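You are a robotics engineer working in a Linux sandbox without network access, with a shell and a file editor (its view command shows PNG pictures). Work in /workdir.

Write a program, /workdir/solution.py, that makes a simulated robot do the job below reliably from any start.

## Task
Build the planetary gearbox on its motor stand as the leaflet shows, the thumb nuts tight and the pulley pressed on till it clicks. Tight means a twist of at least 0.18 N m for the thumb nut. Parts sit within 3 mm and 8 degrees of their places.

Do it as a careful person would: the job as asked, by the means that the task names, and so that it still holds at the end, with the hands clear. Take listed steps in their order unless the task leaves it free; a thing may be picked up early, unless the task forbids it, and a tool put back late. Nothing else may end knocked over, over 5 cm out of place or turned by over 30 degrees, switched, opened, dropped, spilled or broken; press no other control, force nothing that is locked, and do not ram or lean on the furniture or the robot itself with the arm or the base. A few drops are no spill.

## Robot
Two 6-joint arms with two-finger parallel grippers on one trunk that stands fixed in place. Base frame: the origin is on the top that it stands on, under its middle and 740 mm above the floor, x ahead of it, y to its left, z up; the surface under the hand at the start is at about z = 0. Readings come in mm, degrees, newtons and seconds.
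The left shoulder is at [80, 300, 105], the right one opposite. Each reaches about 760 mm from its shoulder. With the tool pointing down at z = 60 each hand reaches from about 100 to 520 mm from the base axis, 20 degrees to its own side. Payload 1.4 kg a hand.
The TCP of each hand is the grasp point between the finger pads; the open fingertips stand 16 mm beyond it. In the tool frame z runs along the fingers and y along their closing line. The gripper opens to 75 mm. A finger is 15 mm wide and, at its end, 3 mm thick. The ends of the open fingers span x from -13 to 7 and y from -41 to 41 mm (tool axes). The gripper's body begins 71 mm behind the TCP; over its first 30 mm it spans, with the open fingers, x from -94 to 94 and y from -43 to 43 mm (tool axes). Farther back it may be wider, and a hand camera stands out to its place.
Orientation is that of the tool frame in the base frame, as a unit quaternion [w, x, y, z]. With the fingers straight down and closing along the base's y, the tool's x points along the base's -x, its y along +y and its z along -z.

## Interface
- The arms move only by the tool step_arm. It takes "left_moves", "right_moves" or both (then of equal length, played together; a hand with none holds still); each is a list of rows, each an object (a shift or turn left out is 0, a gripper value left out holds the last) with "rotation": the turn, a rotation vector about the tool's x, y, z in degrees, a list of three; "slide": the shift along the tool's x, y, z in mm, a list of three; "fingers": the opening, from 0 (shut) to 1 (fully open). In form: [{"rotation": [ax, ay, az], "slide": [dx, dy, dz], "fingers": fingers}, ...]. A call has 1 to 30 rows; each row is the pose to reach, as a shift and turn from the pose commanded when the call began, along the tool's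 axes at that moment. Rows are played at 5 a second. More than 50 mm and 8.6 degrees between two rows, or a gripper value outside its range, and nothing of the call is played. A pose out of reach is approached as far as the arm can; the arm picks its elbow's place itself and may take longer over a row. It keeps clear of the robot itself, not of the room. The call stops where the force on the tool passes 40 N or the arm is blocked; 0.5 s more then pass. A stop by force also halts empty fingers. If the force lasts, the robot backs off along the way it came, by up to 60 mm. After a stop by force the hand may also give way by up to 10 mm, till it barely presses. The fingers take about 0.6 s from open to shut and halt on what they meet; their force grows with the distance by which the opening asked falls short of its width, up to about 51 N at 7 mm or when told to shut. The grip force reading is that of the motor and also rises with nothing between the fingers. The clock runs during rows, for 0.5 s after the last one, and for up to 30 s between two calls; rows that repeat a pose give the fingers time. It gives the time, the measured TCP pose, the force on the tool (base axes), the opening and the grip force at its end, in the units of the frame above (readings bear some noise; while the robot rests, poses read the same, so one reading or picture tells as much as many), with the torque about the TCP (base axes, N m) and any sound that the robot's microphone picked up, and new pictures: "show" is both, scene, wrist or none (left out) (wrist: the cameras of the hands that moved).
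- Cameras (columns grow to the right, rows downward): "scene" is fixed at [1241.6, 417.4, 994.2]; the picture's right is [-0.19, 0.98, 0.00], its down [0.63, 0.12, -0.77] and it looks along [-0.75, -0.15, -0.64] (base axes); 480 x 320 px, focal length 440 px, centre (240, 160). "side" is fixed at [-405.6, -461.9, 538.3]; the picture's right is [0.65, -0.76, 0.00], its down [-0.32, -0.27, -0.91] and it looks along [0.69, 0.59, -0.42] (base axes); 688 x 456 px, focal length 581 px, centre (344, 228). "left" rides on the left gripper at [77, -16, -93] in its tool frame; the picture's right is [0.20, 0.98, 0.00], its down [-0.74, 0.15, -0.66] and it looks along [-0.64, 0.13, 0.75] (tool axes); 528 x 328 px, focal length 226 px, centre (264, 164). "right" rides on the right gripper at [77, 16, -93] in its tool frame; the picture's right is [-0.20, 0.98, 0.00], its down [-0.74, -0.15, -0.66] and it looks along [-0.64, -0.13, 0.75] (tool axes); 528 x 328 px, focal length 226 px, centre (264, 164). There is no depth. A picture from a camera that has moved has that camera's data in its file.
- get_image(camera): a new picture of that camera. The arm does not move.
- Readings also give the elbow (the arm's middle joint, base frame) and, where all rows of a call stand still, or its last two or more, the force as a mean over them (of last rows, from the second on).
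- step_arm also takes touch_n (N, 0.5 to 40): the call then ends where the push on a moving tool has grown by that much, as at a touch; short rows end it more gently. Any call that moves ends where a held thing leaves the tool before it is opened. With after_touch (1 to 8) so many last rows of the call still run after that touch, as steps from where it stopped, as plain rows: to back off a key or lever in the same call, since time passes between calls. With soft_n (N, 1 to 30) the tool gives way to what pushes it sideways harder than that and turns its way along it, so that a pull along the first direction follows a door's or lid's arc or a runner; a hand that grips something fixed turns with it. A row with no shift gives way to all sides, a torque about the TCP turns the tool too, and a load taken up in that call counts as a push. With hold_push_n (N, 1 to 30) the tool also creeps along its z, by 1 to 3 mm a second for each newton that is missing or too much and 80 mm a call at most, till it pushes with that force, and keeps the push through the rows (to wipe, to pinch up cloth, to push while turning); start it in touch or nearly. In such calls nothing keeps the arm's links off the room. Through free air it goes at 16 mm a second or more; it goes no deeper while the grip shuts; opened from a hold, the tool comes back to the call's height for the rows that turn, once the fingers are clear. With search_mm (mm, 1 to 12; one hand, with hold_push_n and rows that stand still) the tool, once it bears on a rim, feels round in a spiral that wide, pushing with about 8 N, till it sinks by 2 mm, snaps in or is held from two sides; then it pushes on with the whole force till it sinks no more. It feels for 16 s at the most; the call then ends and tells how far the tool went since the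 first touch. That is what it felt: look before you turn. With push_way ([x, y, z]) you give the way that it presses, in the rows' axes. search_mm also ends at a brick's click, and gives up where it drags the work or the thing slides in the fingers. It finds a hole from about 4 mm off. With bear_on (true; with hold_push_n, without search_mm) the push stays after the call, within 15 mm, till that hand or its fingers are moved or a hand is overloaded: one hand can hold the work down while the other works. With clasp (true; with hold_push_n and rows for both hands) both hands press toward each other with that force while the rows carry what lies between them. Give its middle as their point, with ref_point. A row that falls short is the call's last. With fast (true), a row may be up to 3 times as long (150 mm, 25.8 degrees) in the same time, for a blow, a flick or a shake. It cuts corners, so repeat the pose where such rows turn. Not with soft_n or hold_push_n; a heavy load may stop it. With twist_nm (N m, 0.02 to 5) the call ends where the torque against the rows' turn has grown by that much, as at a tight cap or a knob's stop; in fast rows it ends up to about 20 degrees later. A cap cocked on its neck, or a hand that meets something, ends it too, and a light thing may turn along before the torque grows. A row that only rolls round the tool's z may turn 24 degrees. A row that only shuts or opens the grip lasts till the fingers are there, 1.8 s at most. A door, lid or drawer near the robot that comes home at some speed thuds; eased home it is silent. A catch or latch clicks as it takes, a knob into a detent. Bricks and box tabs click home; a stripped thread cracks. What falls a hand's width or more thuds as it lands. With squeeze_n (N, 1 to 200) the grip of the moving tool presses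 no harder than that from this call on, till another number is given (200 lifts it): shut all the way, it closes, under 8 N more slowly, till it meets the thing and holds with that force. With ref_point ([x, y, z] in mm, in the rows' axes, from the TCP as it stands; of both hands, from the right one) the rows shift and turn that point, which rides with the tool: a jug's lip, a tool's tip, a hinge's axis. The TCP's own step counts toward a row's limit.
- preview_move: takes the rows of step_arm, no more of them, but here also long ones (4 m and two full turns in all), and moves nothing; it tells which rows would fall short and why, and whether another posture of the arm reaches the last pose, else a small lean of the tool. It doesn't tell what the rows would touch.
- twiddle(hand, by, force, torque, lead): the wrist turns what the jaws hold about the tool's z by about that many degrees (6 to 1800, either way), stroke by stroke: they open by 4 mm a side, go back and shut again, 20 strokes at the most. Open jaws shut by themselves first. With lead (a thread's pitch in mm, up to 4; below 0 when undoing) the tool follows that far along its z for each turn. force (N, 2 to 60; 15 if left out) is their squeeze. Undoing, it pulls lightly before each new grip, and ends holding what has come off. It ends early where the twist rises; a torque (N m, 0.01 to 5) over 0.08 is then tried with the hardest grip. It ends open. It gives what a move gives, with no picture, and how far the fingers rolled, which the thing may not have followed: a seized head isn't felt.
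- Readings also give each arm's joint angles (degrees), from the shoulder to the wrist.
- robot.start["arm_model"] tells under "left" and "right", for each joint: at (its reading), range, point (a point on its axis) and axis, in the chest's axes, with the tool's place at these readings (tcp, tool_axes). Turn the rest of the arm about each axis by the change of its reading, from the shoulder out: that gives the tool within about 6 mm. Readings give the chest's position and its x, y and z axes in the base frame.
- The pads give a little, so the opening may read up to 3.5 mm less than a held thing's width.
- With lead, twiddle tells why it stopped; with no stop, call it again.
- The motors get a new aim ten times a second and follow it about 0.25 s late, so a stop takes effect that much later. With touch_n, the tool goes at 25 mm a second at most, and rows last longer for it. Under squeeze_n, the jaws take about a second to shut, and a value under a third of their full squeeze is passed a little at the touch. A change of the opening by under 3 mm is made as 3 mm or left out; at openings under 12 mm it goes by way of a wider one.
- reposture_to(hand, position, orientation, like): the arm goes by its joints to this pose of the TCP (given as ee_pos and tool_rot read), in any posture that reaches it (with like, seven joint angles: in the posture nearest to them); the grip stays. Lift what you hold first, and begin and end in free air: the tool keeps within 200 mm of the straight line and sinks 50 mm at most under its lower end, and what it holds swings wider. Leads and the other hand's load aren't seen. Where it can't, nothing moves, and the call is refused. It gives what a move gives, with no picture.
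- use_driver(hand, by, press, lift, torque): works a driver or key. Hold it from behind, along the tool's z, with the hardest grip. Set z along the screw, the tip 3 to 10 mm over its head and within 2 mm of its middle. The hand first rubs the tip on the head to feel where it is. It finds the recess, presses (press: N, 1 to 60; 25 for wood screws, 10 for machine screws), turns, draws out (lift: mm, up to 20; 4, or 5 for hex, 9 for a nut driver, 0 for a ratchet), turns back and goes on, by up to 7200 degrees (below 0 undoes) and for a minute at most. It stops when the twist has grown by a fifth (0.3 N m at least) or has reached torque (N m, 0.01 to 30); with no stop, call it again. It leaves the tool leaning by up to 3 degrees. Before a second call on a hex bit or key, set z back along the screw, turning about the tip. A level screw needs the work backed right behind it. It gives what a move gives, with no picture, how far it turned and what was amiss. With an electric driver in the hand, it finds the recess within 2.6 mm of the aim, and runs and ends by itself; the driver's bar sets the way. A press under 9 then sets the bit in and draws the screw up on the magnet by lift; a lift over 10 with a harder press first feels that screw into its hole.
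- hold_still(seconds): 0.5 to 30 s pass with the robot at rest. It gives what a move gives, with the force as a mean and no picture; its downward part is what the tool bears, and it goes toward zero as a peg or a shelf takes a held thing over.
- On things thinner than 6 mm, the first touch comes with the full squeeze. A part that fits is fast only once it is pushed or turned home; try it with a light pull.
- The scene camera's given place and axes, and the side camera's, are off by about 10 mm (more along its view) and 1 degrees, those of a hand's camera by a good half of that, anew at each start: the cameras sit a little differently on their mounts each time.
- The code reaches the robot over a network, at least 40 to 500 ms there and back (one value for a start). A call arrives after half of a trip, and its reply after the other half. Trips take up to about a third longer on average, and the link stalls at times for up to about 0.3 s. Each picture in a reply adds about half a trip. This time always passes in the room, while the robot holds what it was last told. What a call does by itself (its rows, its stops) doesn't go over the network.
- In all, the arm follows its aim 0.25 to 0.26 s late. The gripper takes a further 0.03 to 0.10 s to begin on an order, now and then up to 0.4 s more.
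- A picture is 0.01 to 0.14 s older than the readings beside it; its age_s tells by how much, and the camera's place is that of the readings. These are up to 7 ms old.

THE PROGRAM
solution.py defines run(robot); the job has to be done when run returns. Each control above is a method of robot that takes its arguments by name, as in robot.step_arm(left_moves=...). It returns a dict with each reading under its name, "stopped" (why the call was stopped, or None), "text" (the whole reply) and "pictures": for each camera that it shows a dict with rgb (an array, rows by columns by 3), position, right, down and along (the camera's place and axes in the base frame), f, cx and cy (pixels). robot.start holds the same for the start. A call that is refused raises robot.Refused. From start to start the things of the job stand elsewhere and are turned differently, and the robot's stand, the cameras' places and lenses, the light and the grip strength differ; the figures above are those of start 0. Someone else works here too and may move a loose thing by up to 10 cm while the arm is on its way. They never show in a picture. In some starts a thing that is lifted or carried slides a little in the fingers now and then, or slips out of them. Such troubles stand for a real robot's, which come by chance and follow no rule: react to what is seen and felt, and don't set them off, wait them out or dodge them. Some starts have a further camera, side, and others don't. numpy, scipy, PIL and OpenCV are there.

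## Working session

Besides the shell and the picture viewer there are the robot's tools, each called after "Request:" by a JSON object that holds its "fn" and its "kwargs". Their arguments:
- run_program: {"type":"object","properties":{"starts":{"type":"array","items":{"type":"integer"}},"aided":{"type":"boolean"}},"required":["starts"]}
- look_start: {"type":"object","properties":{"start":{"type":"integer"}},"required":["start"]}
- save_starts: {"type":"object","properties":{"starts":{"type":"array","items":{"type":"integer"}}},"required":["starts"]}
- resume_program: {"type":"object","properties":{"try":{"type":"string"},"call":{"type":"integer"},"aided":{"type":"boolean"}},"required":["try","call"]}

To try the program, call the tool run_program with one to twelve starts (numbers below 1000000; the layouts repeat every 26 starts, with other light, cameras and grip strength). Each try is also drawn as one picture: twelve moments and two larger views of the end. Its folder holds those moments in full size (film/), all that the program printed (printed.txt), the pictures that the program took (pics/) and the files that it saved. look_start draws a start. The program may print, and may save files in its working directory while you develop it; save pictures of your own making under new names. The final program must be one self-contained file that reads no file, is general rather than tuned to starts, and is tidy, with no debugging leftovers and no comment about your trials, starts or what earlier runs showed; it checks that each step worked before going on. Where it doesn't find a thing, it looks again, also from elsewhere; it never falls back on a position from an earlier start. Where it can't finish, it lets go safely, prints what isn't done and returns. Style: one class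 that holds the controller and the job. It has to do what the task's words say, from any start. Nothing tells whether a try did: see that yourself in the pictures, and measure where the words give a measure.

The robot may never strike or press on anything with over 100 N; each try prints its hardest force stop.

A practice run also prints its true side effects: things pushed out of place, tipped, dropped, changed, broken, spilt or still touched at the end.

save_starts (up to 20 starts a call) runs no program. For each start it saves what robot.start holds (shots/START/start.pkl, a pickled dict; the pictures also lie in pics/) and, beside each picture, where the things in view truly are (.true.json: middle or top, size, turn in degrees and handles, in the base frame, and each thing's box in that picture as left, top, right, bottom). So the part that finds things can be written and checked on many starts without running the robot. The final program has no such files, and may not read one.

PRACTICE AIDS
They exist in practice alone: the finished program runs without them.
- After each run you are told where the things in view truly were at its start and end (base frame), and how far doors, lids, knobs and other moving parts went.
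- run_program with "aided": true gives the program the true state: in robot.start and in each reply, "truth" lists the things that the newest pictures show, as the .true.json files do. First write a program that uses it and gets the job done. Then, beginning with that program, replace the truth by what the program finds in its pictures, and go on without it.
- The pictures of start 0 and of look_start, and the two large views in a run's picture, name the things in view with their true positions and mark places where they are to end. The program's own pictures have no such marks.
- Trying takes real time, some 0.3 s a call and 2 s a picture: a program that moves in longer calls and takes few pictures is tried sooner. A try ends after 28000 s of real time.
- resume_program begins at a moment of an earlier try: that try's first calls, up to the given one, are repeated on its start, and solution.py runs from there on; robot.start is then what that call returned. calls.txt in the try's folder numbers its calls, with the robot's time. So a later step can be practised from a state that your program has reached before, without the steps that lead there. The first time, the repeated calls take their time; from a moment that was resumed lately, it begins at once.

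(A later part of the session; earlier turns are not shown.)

```bash
cd /workdir && cat src/i_hand.py
```

```text
    # -- taking a part

    def weigh_seat(self, seat):
        """Notes for each arm and grip how much more awkward than the best it is to seat the part held so or alike."""
        costs = {}
        for arm, hold in itertools.product(self.arms, self.holds[seat.kind]):
            goals = self.where(seat.parent) @ seat.T @ hold.T
            least = np.full(len(goals), np.inf)
            np.minimum.at(least, hold.alike, self.rate(arm, goals, seat.lifts, hold.width + 3)[0])
            costs[arm.side, hold.width] = least[hold.alike] + (hold.tilt / 12) ** 2 + hold.cost
        best = min(costs, key=lambda key: costs[key].min())
        if not np.isfinite(costs[best].min()):
            raise RuntimeError('the seat of the %s is out of reach' % seat.kind)
        seat.costs = {key: cost - costs[best].min() for key, cost in costs.items()}
        seat.builder = self.arms[best[0] == 'right']

    def plan_grip(self, part, seat, arms, at=None):
        """The best arm and grip for a part; direct tells whether it can be seated without being set down."""
        plans = []
        for arm, hold in itertools.product(arms, self.holds[part.kind]):
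            goals = (self.where(part) if at is None else at) @ hold.T
            costs, qs = self.rate(arm, goals, (0, hold.depth + 20), hold.opening, part, seat.least)
            onward = seat.costs[arm.side, hold.width]
            costs += np.minimum(onward, seat.detour) + hold.cost + (hold.tilt / 30) ** 2
            costs += np.abs(qs - arm.q).max(1) / 100
            for failed in seat.failed_grips:
                costs += 6 * np.exp(-length(gap(failed, goals) / (30, 30, 10, 0.5, 0.5, 0.5)) ** 2)
            i = costs.argmin()
            plans.append(Record(cost=costs[i], arm=arm, part=part, hold=hold, T=hold.T[i], q=qs[i],
                                direct=onward[i] <= seat.detour))
        return min(plans, key=lambda plan: plan.cost)

    def confirm(self, arm, part, seat):
        """Measures the part that the hand is about to take; one that is gone is looked for round its last place."""
        spot = self.where(part)[:3, 3]
        if part not in self.look(arm):
            seat.near = spot
            if part in self.loose() and part.misses:
                self.forget(part)
            part.misses += 1
            raise RuntimeError('the %s is not where it was seen' % part.kind)

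    def draw_nearer(self, part, seat):
        """Drags a part that lies too far off for any grip towards an arm, under the shut fingers, leant flat."""
        above, options = part.shape.height + 15, []
        for arm in self.arms:
            outward = place(yaw=np.degrees(np.arctan2(*gap(arm.foot, part.T)[1::-1])))
            for short, tilt, roll in itertools.product((0, 0.3, 0.6), (42, 48, 54, 60), (-90, 90)):
                reach = outward @ place(-short * part.shape.radius, 0, 4) @ leant(tilt) @ place(yaw=roll) @ place(*-TIP)
                cost, q = self.rate(arm, place(*part.T[:2, 3]) @ reach[None], (0, above), 0, part)
                options.append((cost[0] + 10 * short + tilt / 4, arm, reach, q[0]))
        cost, arm, reach, q = min(options, key=lambda option: option[0])
        if not np.isfinite(cost):
            return self.look_elsewhere(1., part.T[:3, 3])
        for _ in range(2):
            self.go(arm, place(*part.T[:2, 3], above) @ reach, q, 0, calm=6, strict=False)
            self.confirm(arm, part, seat)
        start, spots = place(*part.T[:2, 3]) @ reach, self.free_spots(part)[0]
        shifts = spots - part.T[:3, 3]
        order = (length(shifts) + 3 * np.maximum(length(spots - arm.foot[:3, 3]) - HANDY, 0)).argsort()[:12]
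        paths = self.joints(arm, place(*shifts[order].T[..., None] * np.linspace(0, 1, 25)) @ start, q)[0]
        best = np.argmax([min(self.room(arm, path, 0, part)[0].min(), 2) for path in paths])
        self.glide(arm, start, calm=2, free=False, strict=False)
        self.play(arm, paths[best] + 3 * self.pushing(arm, part.T[:3, 3])[0])
        self.play(arm, np.array([arm.q] * 2))
        seat.near = spots[order[best]]
        self.forget(part)
        self.raise_by(arm, above + 15)

    def approach(self, plan, seat):
        """Brings the open hand just over the part, looking on the way; gives the plan as it then stands."""
        arm, part = plan.arm, plan.part
        for _ in range(4):
            if not np.isfinite(plan.cost):
                if min(length(gap(a.foot, self.where(part))[:2]) for a in self.arms) > HANDY:
                    self.draw_nearer(part, seat)
                else:
                    seat.least = max(seat.least - 1.5, -4)
                    self.look_elsewhere(1., self.where(part)[:3, 3])
                raise RuntimeError('the %s was out of reach' % part.kind)
            before = self.where(part)
            self.go(arm, place(z=plan.hold.depth + 20) @ before @ plan.T, plan.q, plan.hold.opening, calm=2, speed=5)
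            self.confirm(arm, part, seat)
            moved = gap(before, self.where(part))
            goal = self.where(part) @ plan.T
            cost = self.rate(arm, goal[None], (0, plan.hold.depth), plan.hold.opening, part, seat.least)[0]
            if length(moved[:3]) < 8 and length(moved[3:]) < 0.1 and np.isfinite(cost):
                break
            plan = self.plan_grip(part, seat, [arm])
        else:
            raise RuntimeError('the %s does not keep its place' % part.kind)
        for calm in 8, 12, 16, 20:
            self.go(arm, place(z=plan.hold.depth + 5) @ self.where(part) @ plan.T, plan.q, plan.hold.opening, calm=calm)
            self.confirm(arm, part, seat)
            miss = gap(place(z=plan.hold.depth + 5) @ self.where(part) @ plan.T, self.where(arm))
            if calm > 8: self.trace('settle', miss)
            if length(miss[:3] * (1, 1, 0.6)) < 2 + calm / 8 and length(miss[3:]) < 0.05:
                return plan
        raise RuntimeError('the hand does not settle over the %s' % part.kind)

    def shut_on(self, plan):
        """Goes down round the part and shuts the fingers on it."""
        arm, part = plan.arm, plan.part
        goal = self.where(part) @ plan.T
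        for allowed in 1.5, 2, 2.5:
            self.glide(arm, goal, calm=10)
            if allowed > 1.5: self.trace('down', gap(goal, self.where(arm)))
            if self.where(arm)[2, 3] - goal[2, 3] < allowed:
                break
        else:
            raise RuntimeError('the fingers did not get down round the %s' % part.kind)
        self.fingers(arm, 0, squeeze_n=FULL_SQUEEZE)
        if not -4.5 < arm.width - plan.hold.width < 2:
            raise RuntimeError('the fingers did not take the %s as planned' % part.kind)

    def grasp(self, plan):
        """Grips the part, measures how it lies in the fingers and lifts it."""
        arm, part = plan.arm, plan.part
        self.shut_on(plan)
        self.loosen(part, 1, 1, 0.1, 0.3, 0.3, 3)
        self.anchor(part, arm)
        arm.load, arm.grip_width = part, arm.width
        self.look(arm)
        slides = adjoint(inv(part.T) @ place(*PINCH))
        part.slack = slides @ np.diag(spread(2, 0.3, 2, 1, 4, 1)) @ slides.T
        self.raise_by(arm, plan.hold.depth + 18, speed=5)

    @staticmethod
    def slipped(arm):
        return arm.load and arm.width < arm.grip_width - 5

    def watch(self, arm):
        """Measures the held part and what lies beyond it."""
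        if self.slipped(arm):
            raise RuntimeError('the %s slipped out of the fingers' % arm.load.kind)
        return self.look(arm)

    def let_go(self, arm, parent):
        """Eases off, opens the fingers and draws them up clear of the part."""
        part = arm.load
        depth = part.shape.height - (inv(part.T) @ place(*TIP))[2, 3]
        self.play(arm, np.array([arm.q] * 2))
        opening = next((arm.width + more for more in (14, 11, 8)
                        if self.room(arm, arm.q[None], arm.width + more, part)[0] > 1.5), arm.width + 5.5)
        self.anchor(part, parent)
        arm.load, part.slack = None, IN_SEAT if parent else ON_MAT
        self.fingers(arm, opening)
        self.raise_by(arm, depth + 14, speed=3)

    def free_spots(self, part):
        """Places on the mat with room round them for the part and the fingers."""
        cells = GRID[::3, ::3].reshape(-1, 3)
        room = -self.off_mat[cell_of(cells)] - part.shape.radius
        for other in self.loose():
            room = np.minimum(room, length(cells - other.T[:3, 3]) - other.shape.radius - part.shape.radius)
        for spot, radius in [(arm.foot[:3, 3], 130) for arm in self.arms] + [(np.zeros(3), 80)]:
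            room = np.minimum(room, length(cells - spot) - radius - part.shape.radius)
        usable = (room > 12) & self.mat[cell_of(cells)] & (self.sharpness[cell_of(cells)] > 0.4)
        return cells[usable], room[usable]

    def set_aside(self, arm, seat):
        """Puts the held part down where it can be taken anew with a better grip, or by the other arm."""
        part, builder = arm.load, seat.builder
        spots, room = self.free_spots(part)
        costs = sum(((length(spots - a.foot[:3, 3]) - 280) / 100) ** 2 for a in (arm, builder, builder))
        costs += (np.maximum(45 - room, 0) / 10) ** 2
        options = []
        for i in costs.argsort()[:60]:
            places = place(*spots[i], np.arange(0, 360, 15))
            rates, qs = self.rate(arm, places @ inv(part.T), (0, 30), arm.width + 10, part)
            if np.isfinite(rates.min()):
                at = places[rates.argmin()]
                again = self.plan_grip(part, seat, [builder], at)
                options.append((rates.min() + again.cost + 5 * (not again.direct), at, qs[rates.argmin()]))
            if len(options) > 5:
                break
        if not options:
            raise RuntimeError('there is no room to put the %s down' % part.kind)
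        _, at, q = min(options, key=lambda option: option[0])
        self.go(arm, place(z=30) @ at @ inv(part.T), q, calm=6)
        self.watch(arm)
        self.glide(arm, place(z=-2) @ at @ inv(part.T), calm=8, free=False)
        self.let_go(arm, None)
        self.lay_flat(part)
        self.look(arm)

    def lay_flat(self, part):
        part.T = place(*part.T[:2, 3], yaw=yaw_of(part.T))
        self.reset(part, spread(8, 8, 0.05, 0.05, 0.05, 4))

    def fetch(self, seat):
        """Takes a part for the seat into a hand that can seat it; gives that arm."""
        self.weigh_seat(seat)
        while True:
            if seat.part not in self.parts:
                self.look_for(seat.kind, lambda: len(self.loose(seat.kind)) > seat.spares, seat.near)
            parts = [seat.part] if seat.part in self.parts else self.loose(seat.kind)
            plan = min((self.plan_grip(part, seat, self.arms) for part in parts), key=lambda p: p.cost)
            seat.failed_grips.append(self.where(plan.part) @ plan.T)
            plan = self.approach(plan, seat)
            self.grasp(plan)
            seat.failed_grips.pop()
            seat.part = plan.part
            if plan.direct:
                return plan.arm
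            self.set_aside(plan.arm, seat)
            seat.detour *= 2
            if seat.detour > 200:
                raise RuntimeError('no grip lets the %s be seated' % seat.kind)

    # -- seating a part

    def misfit(self, part, seat):
        """How far a part is from its seat, in the seat's axes."""
        return gap(self.where(seat.parent) @ seat.T, self.where(part))

    def over(self, arm, seat, lift):
        """The tool pose that holds the part so high over its seat."""
        return self.where(seat.parent) @ seat.T @ place(z=lift) @ inv(arm.load.T)

    def bring(self, arm, seat):
        """Carries the held part over its seat, turned in the handiest of the ways that fit."""
        part = arm.load
        turned = seat.T @ place(yaw=np.arange(0, 360, part.shape.period or 15))
        costs, qs = self.rate(arm, self.where(seat.parent) @ turned @ inv(part.T), seat.lifts,
                              arm.width + 3, part, least=-3)
        best = (costs + np.abs(qs - arm.q).max(1) / 200).argmin()
        if not np.isfinite(costs[best]):
            raise RuntimeError('the %s cannot be seated as it is held' % part.kind)
        seat.T = turned[best]
        self.go(arm, self.over(arm, seat, seat.entry + HOVER), qs[best], calm=3)
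        if not any(seen in self.built for seen in self.watch(arm)):
            self.stand.misses = 1
            self.look_for('motor stand', lambda: not self.stand.misses, self.stand.T[:3, 3])
            raise RuntimeError('the motor stand was not where it had been seen')

    def line_up(self, arm, seat):
        for attempt in range(5):
            self.glide(arm, self.over(arm, seat, seat.entry + 3), calm=14)
            seen, miss = self.watch(arm), self.misfit(arm.load, seat)
            self.trace('line up', miss)
            if miss[2] > seat.entry + 13:
                raise RuntimeError('something is in the way of the %s' % seat.kind)
            if arm.load in seen and length(miss[:2]) < 0.5 + 0.25 * attempt and length(miss[3:]) < 0.015 + 0.005 * attempt:
                return
        if length(miss[:2]) > 3.5:
            raise RuntimeError('the %s cannot be lined up' % seat.kind)

    def wriggle(self, arm, seat, centre, radius, twist):
        """Lets the part bear lightly on what it caught on while it spirals out and turns to and fro."""
        phase = np.linspace(0, 1, 30)
        fade = np.minimum(1, 5 * (1 - phase))
        x, y = (centre + polar(radius * np.minimum(0.2 + phase, fade), 1190 * phase + self.random.uniform(0, 360))).T
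        turns = twist * np.minimum(4 * phase, fade) * np.sin(4 * np.pi * phase)
        height = self.misfit(arm.load, seat)[2] - 0.5
        path = self.joints(arm, self.where(seat.parent) @ seat.T @ place(x, y, height, turns) @ inv(arm.load.T), arm.q)[0]
        push, give = self.pushing(arm, self.where(arm.load)[:3, 3])
        path += np.outer(4 * np.minimum(1, 8 * phase), push / give)
        self.play(arm, path + np.outer(1.8 * fade * (-1) ** np.arange(30), self.jiggle(arm, arm.q)))

    def work_loose(self, arm, seat, wanted):
        """Wriggles the caught part, ever wider and centred anew, till it drops; tells whether it did."""
        caught, centre = self.misfit(arm.load, seat)[2], np.zeros(2)
        for radius, twist in (2.2, 3), (2.2, 6), (3.2, 9):
            self.wriggle(arm, seat, centre, radius, twist * min(1, 20 / arm.load.shape.radius))
            miss = self.misfit(arm.load, seat)
            self.trace('wriggle', miss)
            if miss[2] < max(caught - 2.5, wanted):
                return True
            centre -= 0.6 * miss[:2]
        return False

    def sink(self, arm, seat):
        """Lowers the lined-up part in short stages, working it past what it catches on."""
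        lowest = seat.release - 3
        self.loosen(self.stand, 0.3, 0.3, 0, 0, 0, 0.3)
        for _ in range(20):
            lift = max(min(self.misfit(arm.load, seat)[2] - 8, seat.entry - 5), lowest)
            wanted = max(lift + 3.5, seat.release + 1.8)
            self.glide(arm, self.over(arm, seat, lift), speed=1.5, calm=6, free=False)
            self.trace('sink %.1f' % lift, self.misfit(arm.load, seat))
            caught = self.misfit(arm.load, seat)[2] > wanted
            if caught and not self.work_loose(arm, seat, wanted):
                return
            if lift == lowest and self.misfit(arm.load, seat)[2] < wanted:
                return

    def press(self, arm, goal):
        """Pushes ever harder straight down towards a tool pose, and eases off; tells whether something clicked."""
        self.heard, clicked = '', False
        q = self.joints(arm, goal, arm.q)[0]
        self.play(arm, np.linspace(self.aimed(arm), q, int(length(gap(arm.command, goal)[:3]) / 4) + 2)[1:])
        for forces in (5, 10, 15, 19), (23, 27), (31, 34), (37, 37), (40, 40):
            ran = self.play(arm, q + np.outer(forces, self.pushing(arm, (self.where(arm) @ place(*PINCH))[:3, 3])[0]))
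            self.trace('press %s %s' % (self.reply[arm.side + '_ft_force'], arm.read[:3, 3].round(1)))
            clicked = 'click' in self.heard or 'snap' in self.heard
            if clicked or not ran or self.reply[arm.side + '_ft_force'][2] > 35:
                break
        self.play(arm, np.array([(self.aimed(arm) + arm.q) / 2, arm.q]))
        return clicked

    def set_gears(self, arm, seat):
        """Turns the first stage back, by the plate that caps it, where meshing the ring has turned it."""
        carrier = seat.parent
        turned = wrap(yaw_of(carrier.T) - LEAFLET[0][4], carrier.shape.period)
        if abs(turned) > 4:
            carrier.T = carrier.T @ place(yaw=-turned)
            self.glide(arm, self.over(arm, seat, 0), speed=1.5, calm=8, free=False)
            self.loosen(carrier, 0, 0, 0, 0, 0, 3)
            self.watch(arm)

    def insert(self, arm, seat):
        """Puts the held part into its seat and lets go of it."""
        part = arm.load
        self.bring(arm, seat)
        for _ in range(3):
            self.line_up(arm, seat)
            self.sink(arm, seat)
            if seat.kind == 'pulley' and self.misfit(part, seat)[2] < seat.release + SEATED:
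                seat.clicked = self.press(arm, self.over(arm, seat, 0))
            self.watch(arm)
            self.trace('seen', self.misfit(part, seat))
            if self.misfit(part, seat)[2] < seat.release + SEATED or seat.clicked:
                break
        else:
            raise RuntimeError('the %s does not go into its seat' % part.kind)
        seat.placed = True
        if seat.kind == 'geared plate':
            self.set_gears(arm, seat)
        self.let_go(arm, seat.parent)
        if seat.kind == 'bearing':
            part.T = seat.T @ place(z=12)
            self.reset(part, spread(0.4, 0.4, 5, 0.7, 0.7, 0.01))
        self.loosen(part, 0.3, 0.3, 0.7, 0.7, 0.7, 2)
        self.look(arm)
        self.trace('free', self.misfit(part, seat))

    def push_home(self, seat):
        """Presses a part on the output shaft down with a fingertip on either side of the shaft."""
        part, opening = seat.part, 22.
        self.anchor(part, seat.parent, yaw_of(seat.T) - yaw_of(part.T))
        grips = np.array([place(z=part.shape.height, yaw=turn) @ leant(tilt) @ place(-np.clip(tilt, -5, 5), 0, -TIP[2])
                          for turn in range(0, 360, 15) for tilt in TILTS])
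        options = []
        for arm in self.arms:
            costs, qs = self.rate(arm, self.where(part) @ grips, (2, 20), opening, part)
            costs += (tilt_of(grips @ DOWN) / 12) ** 2 + np.abs(qs - arm.q).max(1) / 100
            options.append((costs.min(), arm, grips[costs.argmin()], qs[costs.argmin()]))
        cost, arm, grip, q = min(options, key=lambda option: option[0])
        if not np.isfinite(cost):
            raise RuntimeError('the %s cannot be pressed home' % part.kind)
        for lift in 20, 4:
            self.go(arm, place(z=lift) @ self.where(part) @ grip, q, opening)
            self.look(arm)
        seat.clicked = self.press(arm, self.where(seat.parent) @ seat.T @ grip)
        height = gap(self.where(seat.parent) @ seat.T @ grip, self.where(arm))[2]
        self.raise_by(arm, 26)
        part.T = seat.T @ place(z=max(-height, 0))
        self.reset(part, spread(0.4, 0.4, 2, 0.7, 0.7, 0.01))
        self.look(arm)
        self.trace('pushed', self.misfit(part, seat))
```

```bash
cd /workdir && cat src/j_nut.py; cat dev/devjob.py dev/body.py dev/tail_plain.py dev/pack.py
```

```text
    # -- screwing a nut down

    def plan_strokes(self, seat):
        """The arm and grip that give the longest clockwise stroke round a nut on its stud."""
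        hold, axis, plans = self.holds['nut'][0], self.where(seat.parent) @ seat.T, []
        for arm, tilt in itertools.product(self.arms, np.unique(hold.tilt)):
            grips = place(z=1, yaw=-5. * np.arange(72)) @ hold.T[hold.tilt == tilt][0]
            costs, qs = self.rate(arm, axis @ grips, (0, seat.release), hold.opening, seat.part)
            blocked = np.nonzero(np.tile(np.isinf(costs), 2))[0]
            i = np.diff(blocked).argmax()
            free = np.arange(blocked[i] + 2, blocked[i + 1] - 1) % 72
            if len(free) > 12 and np.isfinite(self.rate(arm, axis @ grips[free[[len(free) // 2]]], (28,), hold.opening)[0]):
                span = 5. * (len(free) - 1)
                plans.append(Record(arm=arm, seat=seat, grip=grips[free[0]], span=span, angle=span / 2, qs=qs[free],
                                    tilt=tilt, opening=hold.opening, drift=np.zeros((2, 3))))
        if not plans:
            raise RuntimeError('no hand has room to turn the nut')
        return max(plans, key=lambda plan: plan.span - 2 * abs(plan.tilt - 10) + 20 * (plan.arm is self.active))

    def round_nut(self, plan, angles):
        """The tool's poses at the nut, so many degrees into the stroke."""
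        seat = plan.seat
        return self.where(seat.parent) @ seat.T @ place(z=seat.release, yaw=-angles) @ plan.grip

    def stroke(self, plan, end):
        """Joint angles for a quick turn round the nut that make up for friction and for what earlier ones missed by."""
        start, plan.angle = plan.angle, end
        count = int(abs(end - start) / 24) + 2
        angles = start + (end - start) * np.clip((np.arange(1, count + 1) - 0.5) / (count - 1), 0, 1)
        drift = np.c_[1 - angles / plan.span, angles / plan.span] @ plan.drift
        path = self.joints(plan.arm, place(*-drift.T) @ self.round_nut(plan, angles),
                           plan.qs[np.round(angles / 5).astype(int)])[0]
        return path + FRICTION * np.tanh(np.gradient(path, axis=0) / 0.15)

    def check_stroke(self, plan):
        """Looks at the nut from between the open fingers and notes how far the hand has drifted off it."""
        arm, nut, share = plan.arm, plan.seat.part, plan.angle / plan.span
        self.look(arm)
        miss = ((self.where(arm) - self.round_nut(plan, plan.angle)) @ inv(plan.grip)[:, 3])[:3]
        self.trace('stroke %d %s' % (plan.angle, miss.round(1)))
        if nut.misses > 3 or length(miss[:2]) > 6:
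            raise RuntimeError('the nut is not seen between the fingers')
        plan.drift += np.outer((1 - share, share), np.clip(0.6 * miss, -3, 3))

    def spin(self, plan, degrees, squeeze):
        """Turns the open hand back, then the nut on by one quick stroke with a light grip."""
        arm, seat = plan.arm, plan.seat
        self.play(arm, self.stroke(plan, 0), plan.opening, fast=True)
        self.check_stroke(plan)
        path = self.stroke(plan, min(degrees, plan.span))
        path = np.vstack([self.aimed(arm), path, path[-1], path[-1]])
        openings = [self.holds['nut'][0].width - 2.5] * (len(path) - 1) + [plan.opening]
        ran = self.play(arm, path, openings, fast=True, squeeze_n=squeeze)
        seat.release = max(seat.release - PITCH * (plan.angle - 5) / 360, 0)
        seat.part.T = seat.T @ place(z=seat.release)
        self.reset(seat.part, spread(0.3, 0.3, 0.7, 0.3, 0.3, 0.01))
        self.loosen(self.stand, 0.7, 0.7, 0, 0, 0, 0.7)
        if not ran:
            raise RuntimeError('the stroke round the nut was stopped: %s' % self.reply['stopped'])
        self.check_stroke(plan)

    def run_down(self, plan):
        """Spins the nut down; the last strokes grip so gently that they slip rather than drag the stand round."""
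        while plan.seat.release > 0.2:
            self.spin(plan, 360 * (plan.seat.release - 0.1) / PITCH, FULL_SQUEEZE)
        for _ in range(1 + (plan.span < 150)):
            self.spin(plan, 150, 9)

    def tighten(self, plan):
        """Grips hard, leans on the nut so that the stand stays put, and turns it in steps; gives the twist felt."""
        arm = plan.arm
        self.play(arm, self.stroke(plan, plan.span / 2 - 27), plan.opening, fast=True)
        self.glide(arm, self.round_nut(plan, plan.angle), speed=12, calm=8)
        self.fingers(arm, 0, squeeze_n=FULL_SQUEEZE)
        axis, start = self.where(plan.seat.parent) @ plan.seat.T, self.where(arm)
        push = 16 * self.pushing(arm, axis[:3, 3])[0]
        path = self.joints(arm, axis @ place(yaw=-6. * np.arange(10)) @ inv(axis) @ start, arm.q)[0] + push
        frictions = np.abs(np.diff(path, axis=0)) / 6 @ (np.radians(FRICTION) * STIFFNESS / 1000)
        self.play(arm, np.array([arm.q + push / 2, path[0]]))
        twists = [0.]
        for q, friction in zip(path[1:], frictions):
            ran = self.play(arm, q[None])
            twists.append(self.reply[arm.side + '_moment'][2] - friction)
            if not ran or np.mean(twists[-2:]) > 1.35 * TIGHT or (len(twists) > 5 and max(twists) < TIGHT / 3):
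                break
        self.trace('twists %s friction %s' % (np.round(twists, 2).tolist(), frictions.round(2)))
        self.play(arm, np.array([(self.aimed(arm) + arm.q) / 2, arm.q, arm.q]), [0, 0, plan.opening])
        plan.angle -= yaw_of(self.where(arm) @ inv(start))
        self.loosen(self.stand, 1, 1, 0, 0, 0, 3)
        self.look(arm)
        return np.convolve(twists, (0.5, 0.5)).max()

    def screw(self, seat):
        """Runs the nut down its stud and tightens it."""
        plan = self.plan_strokes(seat)
        arm = plan.arm
        self.trace('strokes %s tilt %d span %d' % (arm.side, plan.tilt, plan.span))
        goal = self.round_nut(plan, plan.angle)
        self.go(arm, place(z=28 - seat.release) @ goal, plan.qs[len(plan.qs) // 2], plan.opening)
        self.look(arm)
        self.glide(arm, self.round_nut(plan, plan.angle))
        for _ in range(4):
            self.run_down(plan)
            if self.tighten(plan) > 1.1 * TIGHT:
                return self.raise_by(arm, 28)
        raise RuntimeError('the nut does not get tight')

    def square_up(self):
        """Turns the gearbox back by the cover's boss where the work on the nuts has dragged it round."""
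        cover = self.built[14]
        seat = self.make_seat('cover', self.stand, cover.T, 5.)
        for _ in range(3):
            turned = wrap(yaw_of(self.stand.T) - self.heading, 120)
            if abs(turned) < 14:
                return
            self.weigh_seat(seat)
            plan = self.approach(self.plan_grip(cover, seat, self.arms), seat)
            arm, before = plan.arm, self.stand.T
            self.shut_on(plan)
            turns = place(yaw=-np.linspace(0, np.clip(turned, -20, 20), 12))
            start = self.where(arm)
            self.play(arm, self.joints(arm, before @ turns @ inv(before) @ start, arm.q)[0])
            self.stand.T = before @ place(yaw=yaw_of(self.where(arm) @ inv(start)))
            self.loosen(self.stand, 2, 2, 0, 0, 0, 3)
            self.play(arm, np.array([arm.q] * 3), [0, 0, plan.hold.opening])
            self.raise_by(arm, 30)
            self.look(arm)
import lib, pickle, time, os, traceback, json
from lib import *
np.set_printoptions(precision=2, suppress=True, linewidth=170)
DEG=np.array([1,1,1,57.3,57.3,57.3])
TRUE={'geared carrier plate':('geared plate',7.5),'gearbox cover':('cover',6.5),'thumb nut':('nut',0),'planet carrier':('carrier',7.5),'planet gear':('planet',0),'gearbox motor stand':('stand',10.5),'ring gear':('ring',6.5),'ball bearing':('bearing',0),'sun gear':('sun',0),'output plate':('output plate',7.5)}
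def truth_parts(tr):
    out=[]
    for t in tr:
        n,off=TRUE.get(t['name'],('pulley',0)); T=place(*t['centre'][:2],t['foot_top_z'][0],t['yaw']+(180 if n in('ring','cover','stand') else 15 if n=='planet' else 0))
        out.append((n,T@place(-off),t['tilt']))
    return out
LIMIT=13000
class Spy:
    def __init__(s,robot): s.r=robot; s.start=robot.start; s.Refused=getattr(robot,'Refused',Exception); s.n=0; s.truth=robot.start.get('truth'); s.t=0; s.wait=0; s.tape=os.path.exists('/workdir/dev/TAPE')
    def __getattr__(s,name):
        def f(**k):
            t0=time.time(); r=getattr(s.r,name)(**k); s.n+=1; s.wait+=time.time()-t0
            open('tape.pkl','ab').write(pickle.dumps((s.n,name,k,r))) if s.tape else 0; s.t=r.get('time_s',s.t); s.truth=r.get('truth') or s.truth
            if r.get('pictures'): s.pic=list(r['pictures'].values())[0]
            odd={a:b for a,b in r.items() if b and 'allow a turn' not in a and not a.startswith(('left_','right_','chest','time_s','text','pictures','truth'))}
            if odd: print('   #%d t=%.0f'%(s.n,s.t),name,odd)
            return r
        return f
class Dev(Job):
    looks=0; verbose=False; keep=True
    def __init__(s,robot,state=None):
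        spy=Spy(robot)
        if state is None: Job.__init__(s,spy)
        else:
            s.robot=spy; s.shapes={k:build_shape(v) for k,v in catalogue().items()}
            s.holds={k:holds_of(v) for k,v in s.shapes.items()}
            d=pickle.load(open(state,'rb')); spy.n=d.pop('calls'); s.__dict__.update(d)
            for p in s.parts: p.shape=s.shapes[p.kind]
            s.troubles=(RuntimeError,ValueError,cv2.error,spy.Refused); s.t0=time.time(); s.__dict__.setdefault('seat',getattr(s,'seat_now',None)); s.__dict__.setdefault('heard',''); s.__dict__.setdefault('node_count',1000); s.__dict__.setdefault('active',s.arms[0])
    def dump(s):
        if getattr(s,'part_now',None) not in s.parts: s.part_now=None
        for p in s.parts: p.shape=None
        try: return pickle.dumps({**{k:v for k,v in s.__dict__.items() if k not in('robot','shapes','holds','troubles')},'calls':s.robot.n})
        finally:
            for p in s.parts: p.shape=s.shapes[p.kind]
    def checkpoint(s,tag):
        open('ck_%s.pkl'%tag,'wb').write(s.dump()); print('== %s call %d t=%.0f real %.0f cpu %.0f'%(tag,s.robot.n,s.robot.t,s.robot.wait,time.process_time()),flush=True)
    def picture(s,arm):
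        v=Job.picture(s,arm); v.rgb=s.robot.pic['rgb']; return v
    def accept(s,view,part,fit):
        view.fits[part.slot]=fit; Job.accept(s,view,part,fit)
    def look(s,arm,view=None):
        view=view or s.picture(arm); s.looks+=1
        kinds={p.slot:p.kind for p in s.parts}
        seen=Job.look(s,arm,view); kinds.update({p.slot:p.kind for p in s.parts})
        im=cv2.resize(np.uint8(255*(np.clip(getattr(view,'rgb',view.image),0,255)[:,:,::-1]/255.)**0.75),None,fx=2,fy=2,interpolation=cv2.INTER_CUBIC); txt=[]
        for k,f in view.fits.items():
            if f:
                for x,y in (project(view,apply(f.T,f.points[::2]))+0.5)*2-0.5: cv2.circle(im,(int(x*16),int(y*16)),10,(255,0,255) if f.good else (0,0,255),-1,cv2.LINE_AA,4)
                txt.append((f,kinds.get(k,'?')))
        im=cv2.rotate(im,cv2.ROTATE_180)
        for f,k in txt:
            x,y=np.array(im.shape[1::-1])-2*project(view,f.T[:3,3]); cv2.putText(im,'%s %.2f %.0f'%(k[:4],f.score,f.surprise),(int(x),int(y)+30),0,0.5,(255,255,255) if f.good else (0,0,255),1)
        cv2.putText(im,'%d %s'%(s.looks,arm.side),(5,25),0,0.9,(0,255,255),2)
        os.makedirs('look',exist_ok=True); cv2.imwrite('look/%03d.jpg'%s.looks,im)
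        bad=['%s %.2f c%.2f s%.0f e%.1f x%.1f'%(k,f.score,f.coloured,f.surprise,f.exposed,f.scale) for f,k in txt if not f.good and (s.verbose or f.scale>0.9)]
        if s.verbose: print(' look',s.looks,arm.side[0],arm.q.round(),' '.join('%s%.0f'%(k[:2],100*f.score) for f,k in txt if f.good),'BAD' if bad else '',bad or '')
        elif bad: print('   look',s.looks,'BAD',bad)
        return seen
    def report(s):
        tr=truth_parts(s.robot.truth or []); out=[]
        for p in s.parts:
            W=s.where(p); c=[(length(T[:2,3]-W[:2,3]),T) for n,T,_ in tr if n==p.kind]
            d,T=min(c,key=lambda x:x[0]) if c else (99,None)
            out.append('%s(%d,%d)'%(p.kind[:4],*W[:2,3])+('' if d>60 else '[%.0f %s]'%(d,'%.0f'%wrap(yaw_of(W)-yaw_of(T),p.shape.period) if p.turn_known else '-')))
        print(len(s.parts),' '.join(sorted(out)))

    def trace(s,tag,v=None):
        print('    #%d'%s.robot.n,tag,'' if v is None else v*DEG)
    def grasp(s,plan):
        print('  grasp',plan.part.kind,plan.arm.side,'at',plan.part.T[:2,3].round(),'cost %.1f'%plan.cost,'tilt %.0f'%tilt_of(plan.T@DOWN),'direct',plan.direct,'q',plan.arm.q.round())
        Job.grasp(s,plan); print('    width %.1f'%plan.arm.grip_width,'inhand',gap(inv(plan.T),plan.part.T)*DEG)
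    def true_stack(s):
        tr=truth_parts(s.robot.truth or []); st=[T for n,T,_ in tr if n=='stand']
        if st:
            out=[]
            for n,T,tilt in tr:
                D=inv(st[0])@T
                if n!='stand' and length(D[:2,3])<70: out.append('%s(%.1f %.1f %.1f y%.0f t%.0f)'%(n[:4],*D[:3,3],wrap(yaw_of(D),s.shapes[n].period or 1),tilt))
            print('  TRUE stand',st[0][:2,3],yaw_of(st[0]).round(1),' '.join(out))
    def next_step(s):
        if time.time()-getattr(s,'t0',1e18)>LIMIT: print('TIME'); return False
        ok=Job.next_step(s); s.true_stack(); s.checkpoint('%02d'%(len(s.built)-1) if ok else 'end'); return ok
    def survey(s):
        Job.survey(s); s.report(); s.checkpoint('survey')
    def attempt(s,name,action):
        def f():
            try: action()
            except (ValueError,cv2.error): traceback.print_exc(file=sys.stdout); raise
        return Job.attempt(s,name,f)
    def install(s,seat):
        s.seat_now=seat
        try: Job.install(s,seat)
        except RuntimeError:
            s.fails=getattr(s,'fails',0)+1; s.true_stack(); s.checkpoint('fail%d'%s.fails)
            if time.time()-getattr(s,'t0',1e18)>LIMIT+600: traceback.print_exc(file=sys.stdout,limit=-1); raise TimeoutError
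            raise

    def true_misfit(s,part,seat):
        tr=truth_parts(s.robot.truth or [])
        def near(p):
            W=s.where(p); c=[T for n,T,_ in tr if n==p.kind]
            if not c: return None
            T=min(c,key=lambda T:length(T[:3,3]-W[:3,3]))
            if length(T[:3,3]-W[:3,3])>25: return None
            per=p.shape.period or 0.001; d=yaw_of(W)-yaw_of(T)
            return T@place(yaw=d-wrap(d,per))
        A,B=near(seat.parent),near(part)
        return None if A is None or B is None else (gap(A@seat.T,B)*DEG)[[0,1,2,5]]
    def bring(s,arm,seat):
        s.seat_now=seat; s.part_now=arm.load; Job.bring(s,arm,seat)
    def trace(s,tag,v=None):
        t=s.true_misfit(s.part_now,s.seat_now) if tag in('line up','seen','free','pushed') else None
        if tag.startswith(('stroke ','twists')): t=[(x['centre'],x['yaw'],x['tilt']) for x in s.robot.truth or [] if 'stand' in x['name'] or ('nut' in x['name'] and length(x['centre']-s.where(s.part_now)[:3,3])<25)]
        print('    #%d'%s.robot.n,tag,'' if v is None else v*DEG,'' if t is None or len(t)==0 else 'true %s'%t,flush=True)
def tape(run):
    f=open('/workdir/runs/%s/tape.pkl'%run,'rb'); out=[]
    while True:
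        try: out.append(pickle.load(f))
        except EOFError: return out

def resume(robot,table):
    st=int(os.getcwd().split('start')[-1])
    if st in table:
        j=Dev(robot,'/workdir/runs/%03d_start%d/ck_%s.pkl'%(table[st][0],st,table[st][1]))
        if not hasattr(j,'built'): j.built=[j.stand]+[p for p in j.parts if p.parent is j.stand]
    else:
        j=Dev(robot); j.wake(); j.survey(); j.report(); j.checkpoint('survey')
    return j
import sys; sys.path.insert(0,'/workdir/dev')
from devjob import *
import re
class R: 
    start={}; Refused=Exception
def load(run,st,tag): return Dev(R(),'/workdir/runs/%03d_start%d/ck_%s.pkl'%(run,st,tag))
def data(st,run=33):
    j=load(run,st,'probe'); arm=j.arms[st%2]; P=pickle.load(open('/workdir/runs/%03d_start%d/probe.pkl'%(run,st),'rb'))
    free,pairs=[],[]
    for op,path,text,oq in P:
        m=re.search(r'fall short: row ([\d, ]+) \(row (\d+): ([^;]*);',text)
        n=int(m.group(2))-1 if m else len(path)
        free+=[(op,*q) for q in path[4:n]]
        if m and 'body' in m.group(3) and 'joint' not in m.group(3) and n>5: pairs.append((op,*path[n-1],*path[n]))
    return j,arm,np.array(free),np.array(pairs)
if __name__=='__main__':
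  for st in 0,1:
    j,arm,free,pairs=data(st); print(len(free),len(pairs))
    def dist(q,op):
        c,r=j.arm_spheres(arm,q); f=finger_spheres(round(op))[::3]; c=np.concatenate([c,apply(j.tool(arm,q),f[:,:3])],1); r=np.r_[r,f[:,3]]
        fx=j.fixed_spheres(arm); d=length(c[:,5:,None]-fx[:,:3])-r[5:,None]-fx[:,3]
        d2=length(c[:,10:,None]-c[:,None,:4])-r[10:,None]-32
        return np.c_[d[:,:,:3].min((1,2)),d[:,:,3:3+len(MAST)].min((1,2)),d[:,:,3+len(MAST):].min((1,2)),d2.min((1,2))]
    for op in 14,47,75:
        p=pairs[pairs[:,0]==op]; D=dist((p[:,1:7]+p[:,7:])/2,op)
        for k,name in enumerate(('own','mast','other','upper')):
            i=D.argmin(1)==k
            if i.any(): print(op,name,i.sum(),np.percentile(D[i,k],[0,5,25,50,75,95,100]).round())
def run(robot):
    j=Dev(robot); j.t0=time.time()
    try: j.run()
    except Exception: traceback.print_exc(file=sys.stdout,limit=-3); j.checkpoint('end')
    j.true_stack(); print('END built',len(j.built)-1,'real %.0f'%(time.time()-j.t0))
"""pack.py TAILFILE: solution.py = sources + dev layer + tail"""
import sys,glob,re
src=''.join(open(f).read() for f in sorted(glob.glob('/workdir/src/[a-y]_*.py')))
dev=open('/workdir/dev/devjob.py').read().replace('import lib, ','import sys, ').replace('from lib import *\n','')
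open('/workdir/solution.py','w').write(src+'\n'+dev+'\n'+open(sys.argv[1]).read())
```

```bash
cd /workdir && grep -v "head pan" runs/039_start37/printed.txt | cut -c1-260 | tail -60; ls runs/039_start37
```

```text
20 bear(296,-79)[11 -] carr(279,359)[8 -1] carr(310,578)[7 -1] cove(457,-183)[12 0] gear(187,305)[9 -1] nut(3,-197) nut(339,-320) nut(464,-438) outp(187,499)[8 -0] plan(105,-185)[11 -] plan(133,18)[11 -] plan(176,-133)[11 -] plan(224,-69)[11 -] plan(341,-368)[
== survey call 23 t=64 real 37 cpu 12
  grasp carrier left at [280. 360.] cost 0.8 tilt 0 direct True q [-14.   6. 117.  56.  91.  -7.]
    width 60.4 inhand [ 0.17 -0.41 -0.52 -0.16 -0.01  0.2 ]
    #38 line up [ 1.29 -0.55  6.17 -0.16 -0.4   0.28] true [ 1.02 -0.57  6.    0.  ]
    #40 line up [-0.12  0.56  5.94  0.3  -0.11  0.12] true [-0.85  0.67  5.    0.  ]
    #41 sink -2.1 [-0.69 -0.37  0.67 -0.47  0.15 -0.12] 
    #42 sink -3.0 [ 0.08 -0.61  0.57 -0.42  0.05 -0.12] 
    #43 seen [ 0.58 -0.19  0.54 -0.46 -0.1  -0.18] true [0.52 0.3  0.   0.  ]
    #47 free [ 0.74 -0.09  0.41 -0.81 -0.48 -0.25] true [0.52 0.3  0.   0.  ]
  TRUE stand [333.25  66.91] 120.0 carr(0.5 -0.3 56.0 y-60 t0)
== 01 call 47 t=126 real 82 cpu 19
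  TRUE stand [333.25  66.91] 120.0 carr(0.5 -0.3 56.0 y-60 t0)
== fail1 call 51 t=137 real 89 cpu 21
Step 2 (sun): the sun is not where it was seen.
  grasp sun right at [ 126. -403.] cost 2.8 tilt 10 direct True q [-52. -35. 147.  58.  82. -47.]
    width 32.6 inhand [-0.08 -0.11  0.83 -0.    0.35  0.16]
  TRUE stand [333.25  66.91] 120.0 carr(0.5 -0.3 56.0 y-60 t0)
== fail2 call 63 t=162 real 105 cpu 36
Step 2 (sun): no clear way was found for the right arm.
Step 2 (sun): no clear way was found for the right arm.
  TRUE stand [333.25  66.91] 120.0 carr(0.5 -0.3 56.0 y-60 t0)
== fail3 call 65 t=175 real 116 cpu 56
Step 2 (sun): no clear way was found for the right arm.
  TRUE stand [333.25  66.91] 120.0 carr(0.5 -0.3 56.0 y-60 t0)
== fail4 call 67 t=197 real 135 cpu 68
Step 2 (sun): no clear way was found for the right arm.
Step 2 (sun): no clear way was found for the right arm.
  TRUE stand [333.25  66.91] 120.0 carr(0.5 -0.3 56.0 y-60 t0)
== fail5 call 69 t=210 real 147 cpu 89
Step 2 (sun): no clear way was found for the right arm.
  TRUE stand [333.25  66.91] 120.0 carr(0.5 -0.3 56.0 y-60 t0)
== fail6 call 71 t=234 real 166 cpu 100
Step 2 (sun): no clear way was found for the right arm.
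Step 2 (sun): no clear way was found for the right arm.
  TRUE stand [333.25  66.91] 120.0 carr(0.5 -0.3 56.0 y-60 t0)
== fail7 call 73 t=247 real 176 cpu 120
Step 2 (sun): no clear way was found for the right arm.
  TRUE stand [333.25  66.91] 120.0 carr(0.5 -0.3 56.0 y-60 t0)
== fail8 call 75 t=269 real 195 cpu 132
Step 2 (sun): no clear way was found for the right arm.
Step 2 (sun): no clear way was found for the right arm.
  TRUE stand [333.25  66.91] 120.0 carr(0.5 -0.3 56.0 y-60 t0)
== end call 77 t=282 real 206 cpu 141
Drawing back: no clear way was found for the right arm.
Not done: sun, planet, planet, planet, ring, geared plate, carrier, planet, planet, planet, ring, output plate, cover, nut, nut, nut, bearing, pulley.
  TRUE stand [333.25  66.91] 120.0 carr(0.5 -0.3 56.0 y-60 t0)
END built 1 real 485
calls.txt
ck_01.pkl
ck_end.pkl
ck_fail1.pkl
ck_fail2.pkl
ck_fail3.pkl
ck_fail4.pkl
ck_fail5.pkl
ck_fail6.pkl
ck_fail7.pkl
ck_fail8.pkl
ck_survey.pkl
film
film.png
look
pics
printed.txt
solution.py
```

```bash
cd /workdir && grep -v "head pan" runs/039_start49/printed.txt | cut -c1-220 | head -90; ls runs/039_start49
```

```text
20 bear(-100,-3)[6 -] carr(668,57)[6 -1] carr(753,-60)[7 -] cove(182,-83)[3 -1] gear(647,267)[4 -0] nut(-107,131) nut(158,107) nut(40,-79) outp(390,189)[2 -0] plan(147,187)[2 -] plan(181,17)[2 -] plan(209,103)[2 -] plan(
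== survey call 22 t=50 real 30 cpu 12
    #30 settle [-1.45  0.2  -1.52 -0.31 -0.17  0.02] 
  grasp carrier left at [667.  57.] cost 18.0 tilt 45 direct False q [ 17.  58.  44.  37.  67. -25.]
    width 8.9 inhand [-0.46  0.03  2.03  0.19  0.12  0.49]
  grasp carrier right at [-131. -112.] cost 0.9 tilt 0 direct True q [147.   9. 111.  55.  88. -49.]
    width 60.4 inhand [ 0.11 -0.52 -0.16 -0.25 -0.14  0.34]
    #60 line up [ 0.32  0.01  3.89  0.05 -0.31 -0.01] true [-0.02  0.13  3.    0.  ]
    #61 sink -3.0 [ 0.11  0.16  0.55 -0.11  0.33  0.1 ] 
    #62 seen [ 0.3  -0.33  0.75 -0.39  0.24  0.12] true [-0.02  0.13 -0.    0.  ]
    #66 free [ 0.35 -0.2   0.83 -0.59 -0.07 -0.  ] true [-0.02  0.13 -0.    0.  ]
  TRUE stand [371.27  25.07] 152.0 carr(-0.1 0.0 56.0 y60 t0)
== 01 call 66 t=175 real 124 cpu 38
  grasp sun right at [-37. -97.] cost 1.2 tilt 0 direct True q [128.  -6. 129.  52.  88. -72.]
    width 32.7 inhand [-0.88  0.31 -0.45  0.16  0.15 -0.23]
    #80 line up [ 0.15  0.02 15.94 -0.04 -0.03 -0.14] true [  0.68   0.28  15.5  -30.  ]
    #81 sink 7.9 [ 0.42 -0.16 12.1   0.47 -0.43 -0.03] 
    #82 wriggle [-0.06 -0.08 11.9   0.28  0.24 -0.67] 
    #83 wriggle [-0.93  0.13 11.64  0.14  0.44 -0.78] 
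    #84 wriggle [ 0.73  0.05 11.68  0.05  0.23 -0.41] 
    #85 seen [-0.03  0.09 11.89  0.05  0.28 -0.57] true [ -0.21  -0.19  12.5  -30.  ]
    #87 line up [ 0.67 -0.35 13.44 -0.02  0.08  0.  ] true [  1.15  -0.6   13.5  -29.  ]
    #89 line up [-0.47  0.03 16.41  0.03  0.03 -0.03] true [ -0.21  -0.19  17.5  -30.  ]
    #90 sink 8.0 [ 0.5  -0.41 12.83  0.3  -0.27  0.08] 
    #91 wriggle [-0.46  0.53 11.98 -0.11  0.23 -0.55] 
    #92 wriggle [-0.91 -0.42 12.77 -0.1   0.12 -0.4 ] 
    #93 wriggle [ 0.13 -0.73 12.94 -0.6   0.42 -0.41] 
    #94 seen [-0.31 -0.92 12.88 -0.57  0.37 -0.42] true [  0.26  -1.07  13.5  -30.  ]
    #96 line up [ 0.63 -0.4  17.2  -0.01 -0.08  0.07] true [  1.15  -0.6   17.5  -29.  ]
    #98 line up [-0.39 -0.36 15.95 -0.1   0.14  0.12] true [ -0.21  -0.19  16.5  -29.  ]
    #99 sink 8.0 [ 1.27 -0.36 12.26  0.29 -0.15  0.02] 
    #100 wriggle [-0.84  0.06 11.94  0.02  0.13 -0.25] 
    #101 wriggle [-0.62  0.3  11.65  0.03  0.13 -0.5 ] 
    #102 wriggle [ 0.18 -0.   11.19 -0.09  0.13 -0.25] 
    #103 sink 3.2 [ 0.96 -0.23 10.87  0.66 -0.36 -0.24] 
    #104 wriggle [-0.13  0.4  11.69  0.26  0.05 -0.36] 
    #105 wriggle [-1.05  0.28 11.32 -0.1   0.21 -0.72] 
    #106 wriggle [ 0.43 -0.1  11.25 -0.22  0.22 -0.36] 
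    #107 seen [-0.15  0.12 11.66  0.01  0.84 -0.43] true [  0.68   0.28  11.5  -30.  ]
  TRUE stand [371.27  25.07] 152.0 carr(-0.1 0.0 56.0 y60 t0) sun(-0.7 -0.3 72.0 y30 t1)
== fail1 call 107 t=330 real 305 cpu 50
Step 2 (sun): the sun does not go into its seat.
    #113 line up [-0.86 -0.23 17.86  0.15  0.11 -0.1 ] true [ -0.21  -0.19  18.5  -30.  ]
    #115 line up [ 0.09 -0.92 13.56 -0.34  0.22 -0.01] true [  0.26  -1.07  13.5  -29.  ]
    #117 line up [ 0.14  0.52 17.3   0.19  0.01  0.13] true [  0.68   0.28  18.5  -29.  ]
    #118 sink 8.0 [-1.11  0.09 11.92  0.1  -0.25  0.13] 
    #119 wriggle [-0.7   0.73 11.92 -0.13 -0.19 -0.45] 
    #120 wriggle [-0.81  0.68 11.63  0.2  -0.02 -0.45] 
    #121 wriggle [ 0.43  0.47 11.9   0.04  0.32 -0.62] 
    #122 seen [-0.13  0.13 11.82 -0.04  0.32 -0.48] true [ -0.21  -0.19  12.5  -30.  ]
    #124 line up [ 1.01  1.29 16.6   0.09 -0.1   0.12] true [  1.56   0.75  17.5  -29.  ]
    #126 line up [-1.32 -0.23 16.38  0.1   0.06 -0.08] true [ -0.21  -0.19  17.5  -30.  ]
    #128 line up [ 0.66 -0.32 15.1   0.15  0.2  -0.21] true [  1.15  -0.6   15.5  -30.  ]
    #129 sink 7.1 [ 1.86  1.82 12.79  0.48 -0.57  0.08] 
    #130 wriggle [-0.25  0.24 11.99 -0.19  0.14 -0.21] 
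    #131 wriggle [-0.51 -0.01 12.84 -0.3   0.23 -0.58] 
    #132 wriggle [ 0.01  2.21 12.64  0.3  -0.03 -0.31] 
    #133 seen [-0.37  2.28 12.7   0.27 -0.02 -0.22] true [ -0.26   2.05  13.5  -30.  ]
    #135 line up [ 0.21 -0.36 17.38 -0.16  0.01 -0.12] true [  1.15  -0.6   18.5  -30.  ]
    #136 sink 8.0 [ 0.65  0.55 12.66  0.52 -0.    0.13] 
    #137 wriggle [-0.35  0.21 11.85 -0.41  0.19 -0.5 ] 
    #138 wriggle [-0.7   1.75 12.81  0.06  0.13 -0.5 ] 
    #139 wriggle [-0.09  0.27 11.57 -0.18  0.12 -0.36] 
    #140 seen [-0.04  0.15 11.53 -0.19  0.19 -0.47] true [ -0.21  -0.19  12.5  -30.  ]
  TRUE stand [371.27  25.07] 152.0 carr(-0.1 0.0 56.0 y60 t0) sun(0.2 0.2 73.0 y30 t0)
== fail2 call 140 t=440 real 436 cpu 56
Step 2 (sun): the sun does not go into its seat.
  grasp sun right at [-158.   40.] cost 1.4 tilt 0 direct True q [130.  29.  85.  61.  88. -97.]
    #157 down [ 0.58 -0.14  1.72 -0.04  0.31  0.04] 
    width 32.7 inhand [-1.5   0.48  1.83  0.14  0.16  0.37]
    #166 line up [ 1.33 -0.53 14.2  -0.13  0.14 -0.16] true [  1.15  -0.6   14.5  -30.  ]
    #168 line up [-1.07 -0.77 13.77 -0.22  0.21  0.08] true [ -1.09  -0.66  13.5  -30.  ]
    #170 line up [-0.25  1.09 16.25  0.18  0.18 -0.11] true [  0.21   1.16  16.5  -30.  ]
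    #172 line up [ 0.25  0.7  17.16  0.12  0.08 -0.12] true [  0.68   0.28  17.5  -30.  ]
    #173 sink 8.0 [ 1.08  0.19 12.94  0.52 -0.33 -0.  ] 
    #174 wriggle [-0.81  0.57 12.45  0.21  0.3  -0.5 ] 
    #175 wriggle [ 0.27 -0.3  11.82  0.01  0.04 -0.63] 
    #176 wriggle [-1.68  1.31 12.48  0.37 -0.04 -0.27] 
    #177 seen [-1.85  1.48 12.84  0.43 -0.   -0.32] true [ -2.03   1.11  13.5  -30.  ]
    #179 line up [ 0.28 -0.42 15.03 -0.07  0.08 -0.03] true [ -0.21  -0.19  15.5  -30.  ]
    #181 line up [ 0.26  0.51 17.03  0.25 -0.1   0.03] true [  0.68   0.28  17.5  -30.  ]
    #182 sink 8.0 [ 1.13 -0.41 12.82  0.29 -0.45  0.04] 
    #183 wriggle [-0.07 -0.25 11.68 -0.2  -0.19 -0.43] 
    #184 wriggle [-0.42  2.29 12.78  0.45  0.13 -0.34] 
    #185 wriggle [ 0.24 -1.1  12.34 -0.01  0.19 -0.6 ] 
    #186 seen [ 0.23 -0.82 12.92  0.07  0.19 -0.64] true [  0.26  -1.07  13.5  -30.  ]
    #188 line up [-0.19 -1.06 15.91 -0.18 -0.03 -0.05] true [ -0.62  -1.54  15.5  -30.  ]
    #190 line up [-0.24 -0.3  14.07 -0.13  0.06 -0.09] true [ -0.21  -0.19  14.5  -30.  ]
    #191 sink 6.1 [ 0.93  0.56 13.02  0.74 -0.41 -0.09] 
    #192 wriggle [-1.36  1.57 14.78  0.19  0.32 -0.11] 
calls.txt
ck_01.pkl
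ck_end.pkl
ck_fail1.pkl
ck_fail2.pkl
ck_fail3.pkl
ck_fail4.pkl
ck_fail5.pkl
ck_fail6.pkl
ck_fail7.pkl
ck_fail8.pkl
ck_survey.pkl
film
film.png
look
pics
printed.txt
solution.py
```

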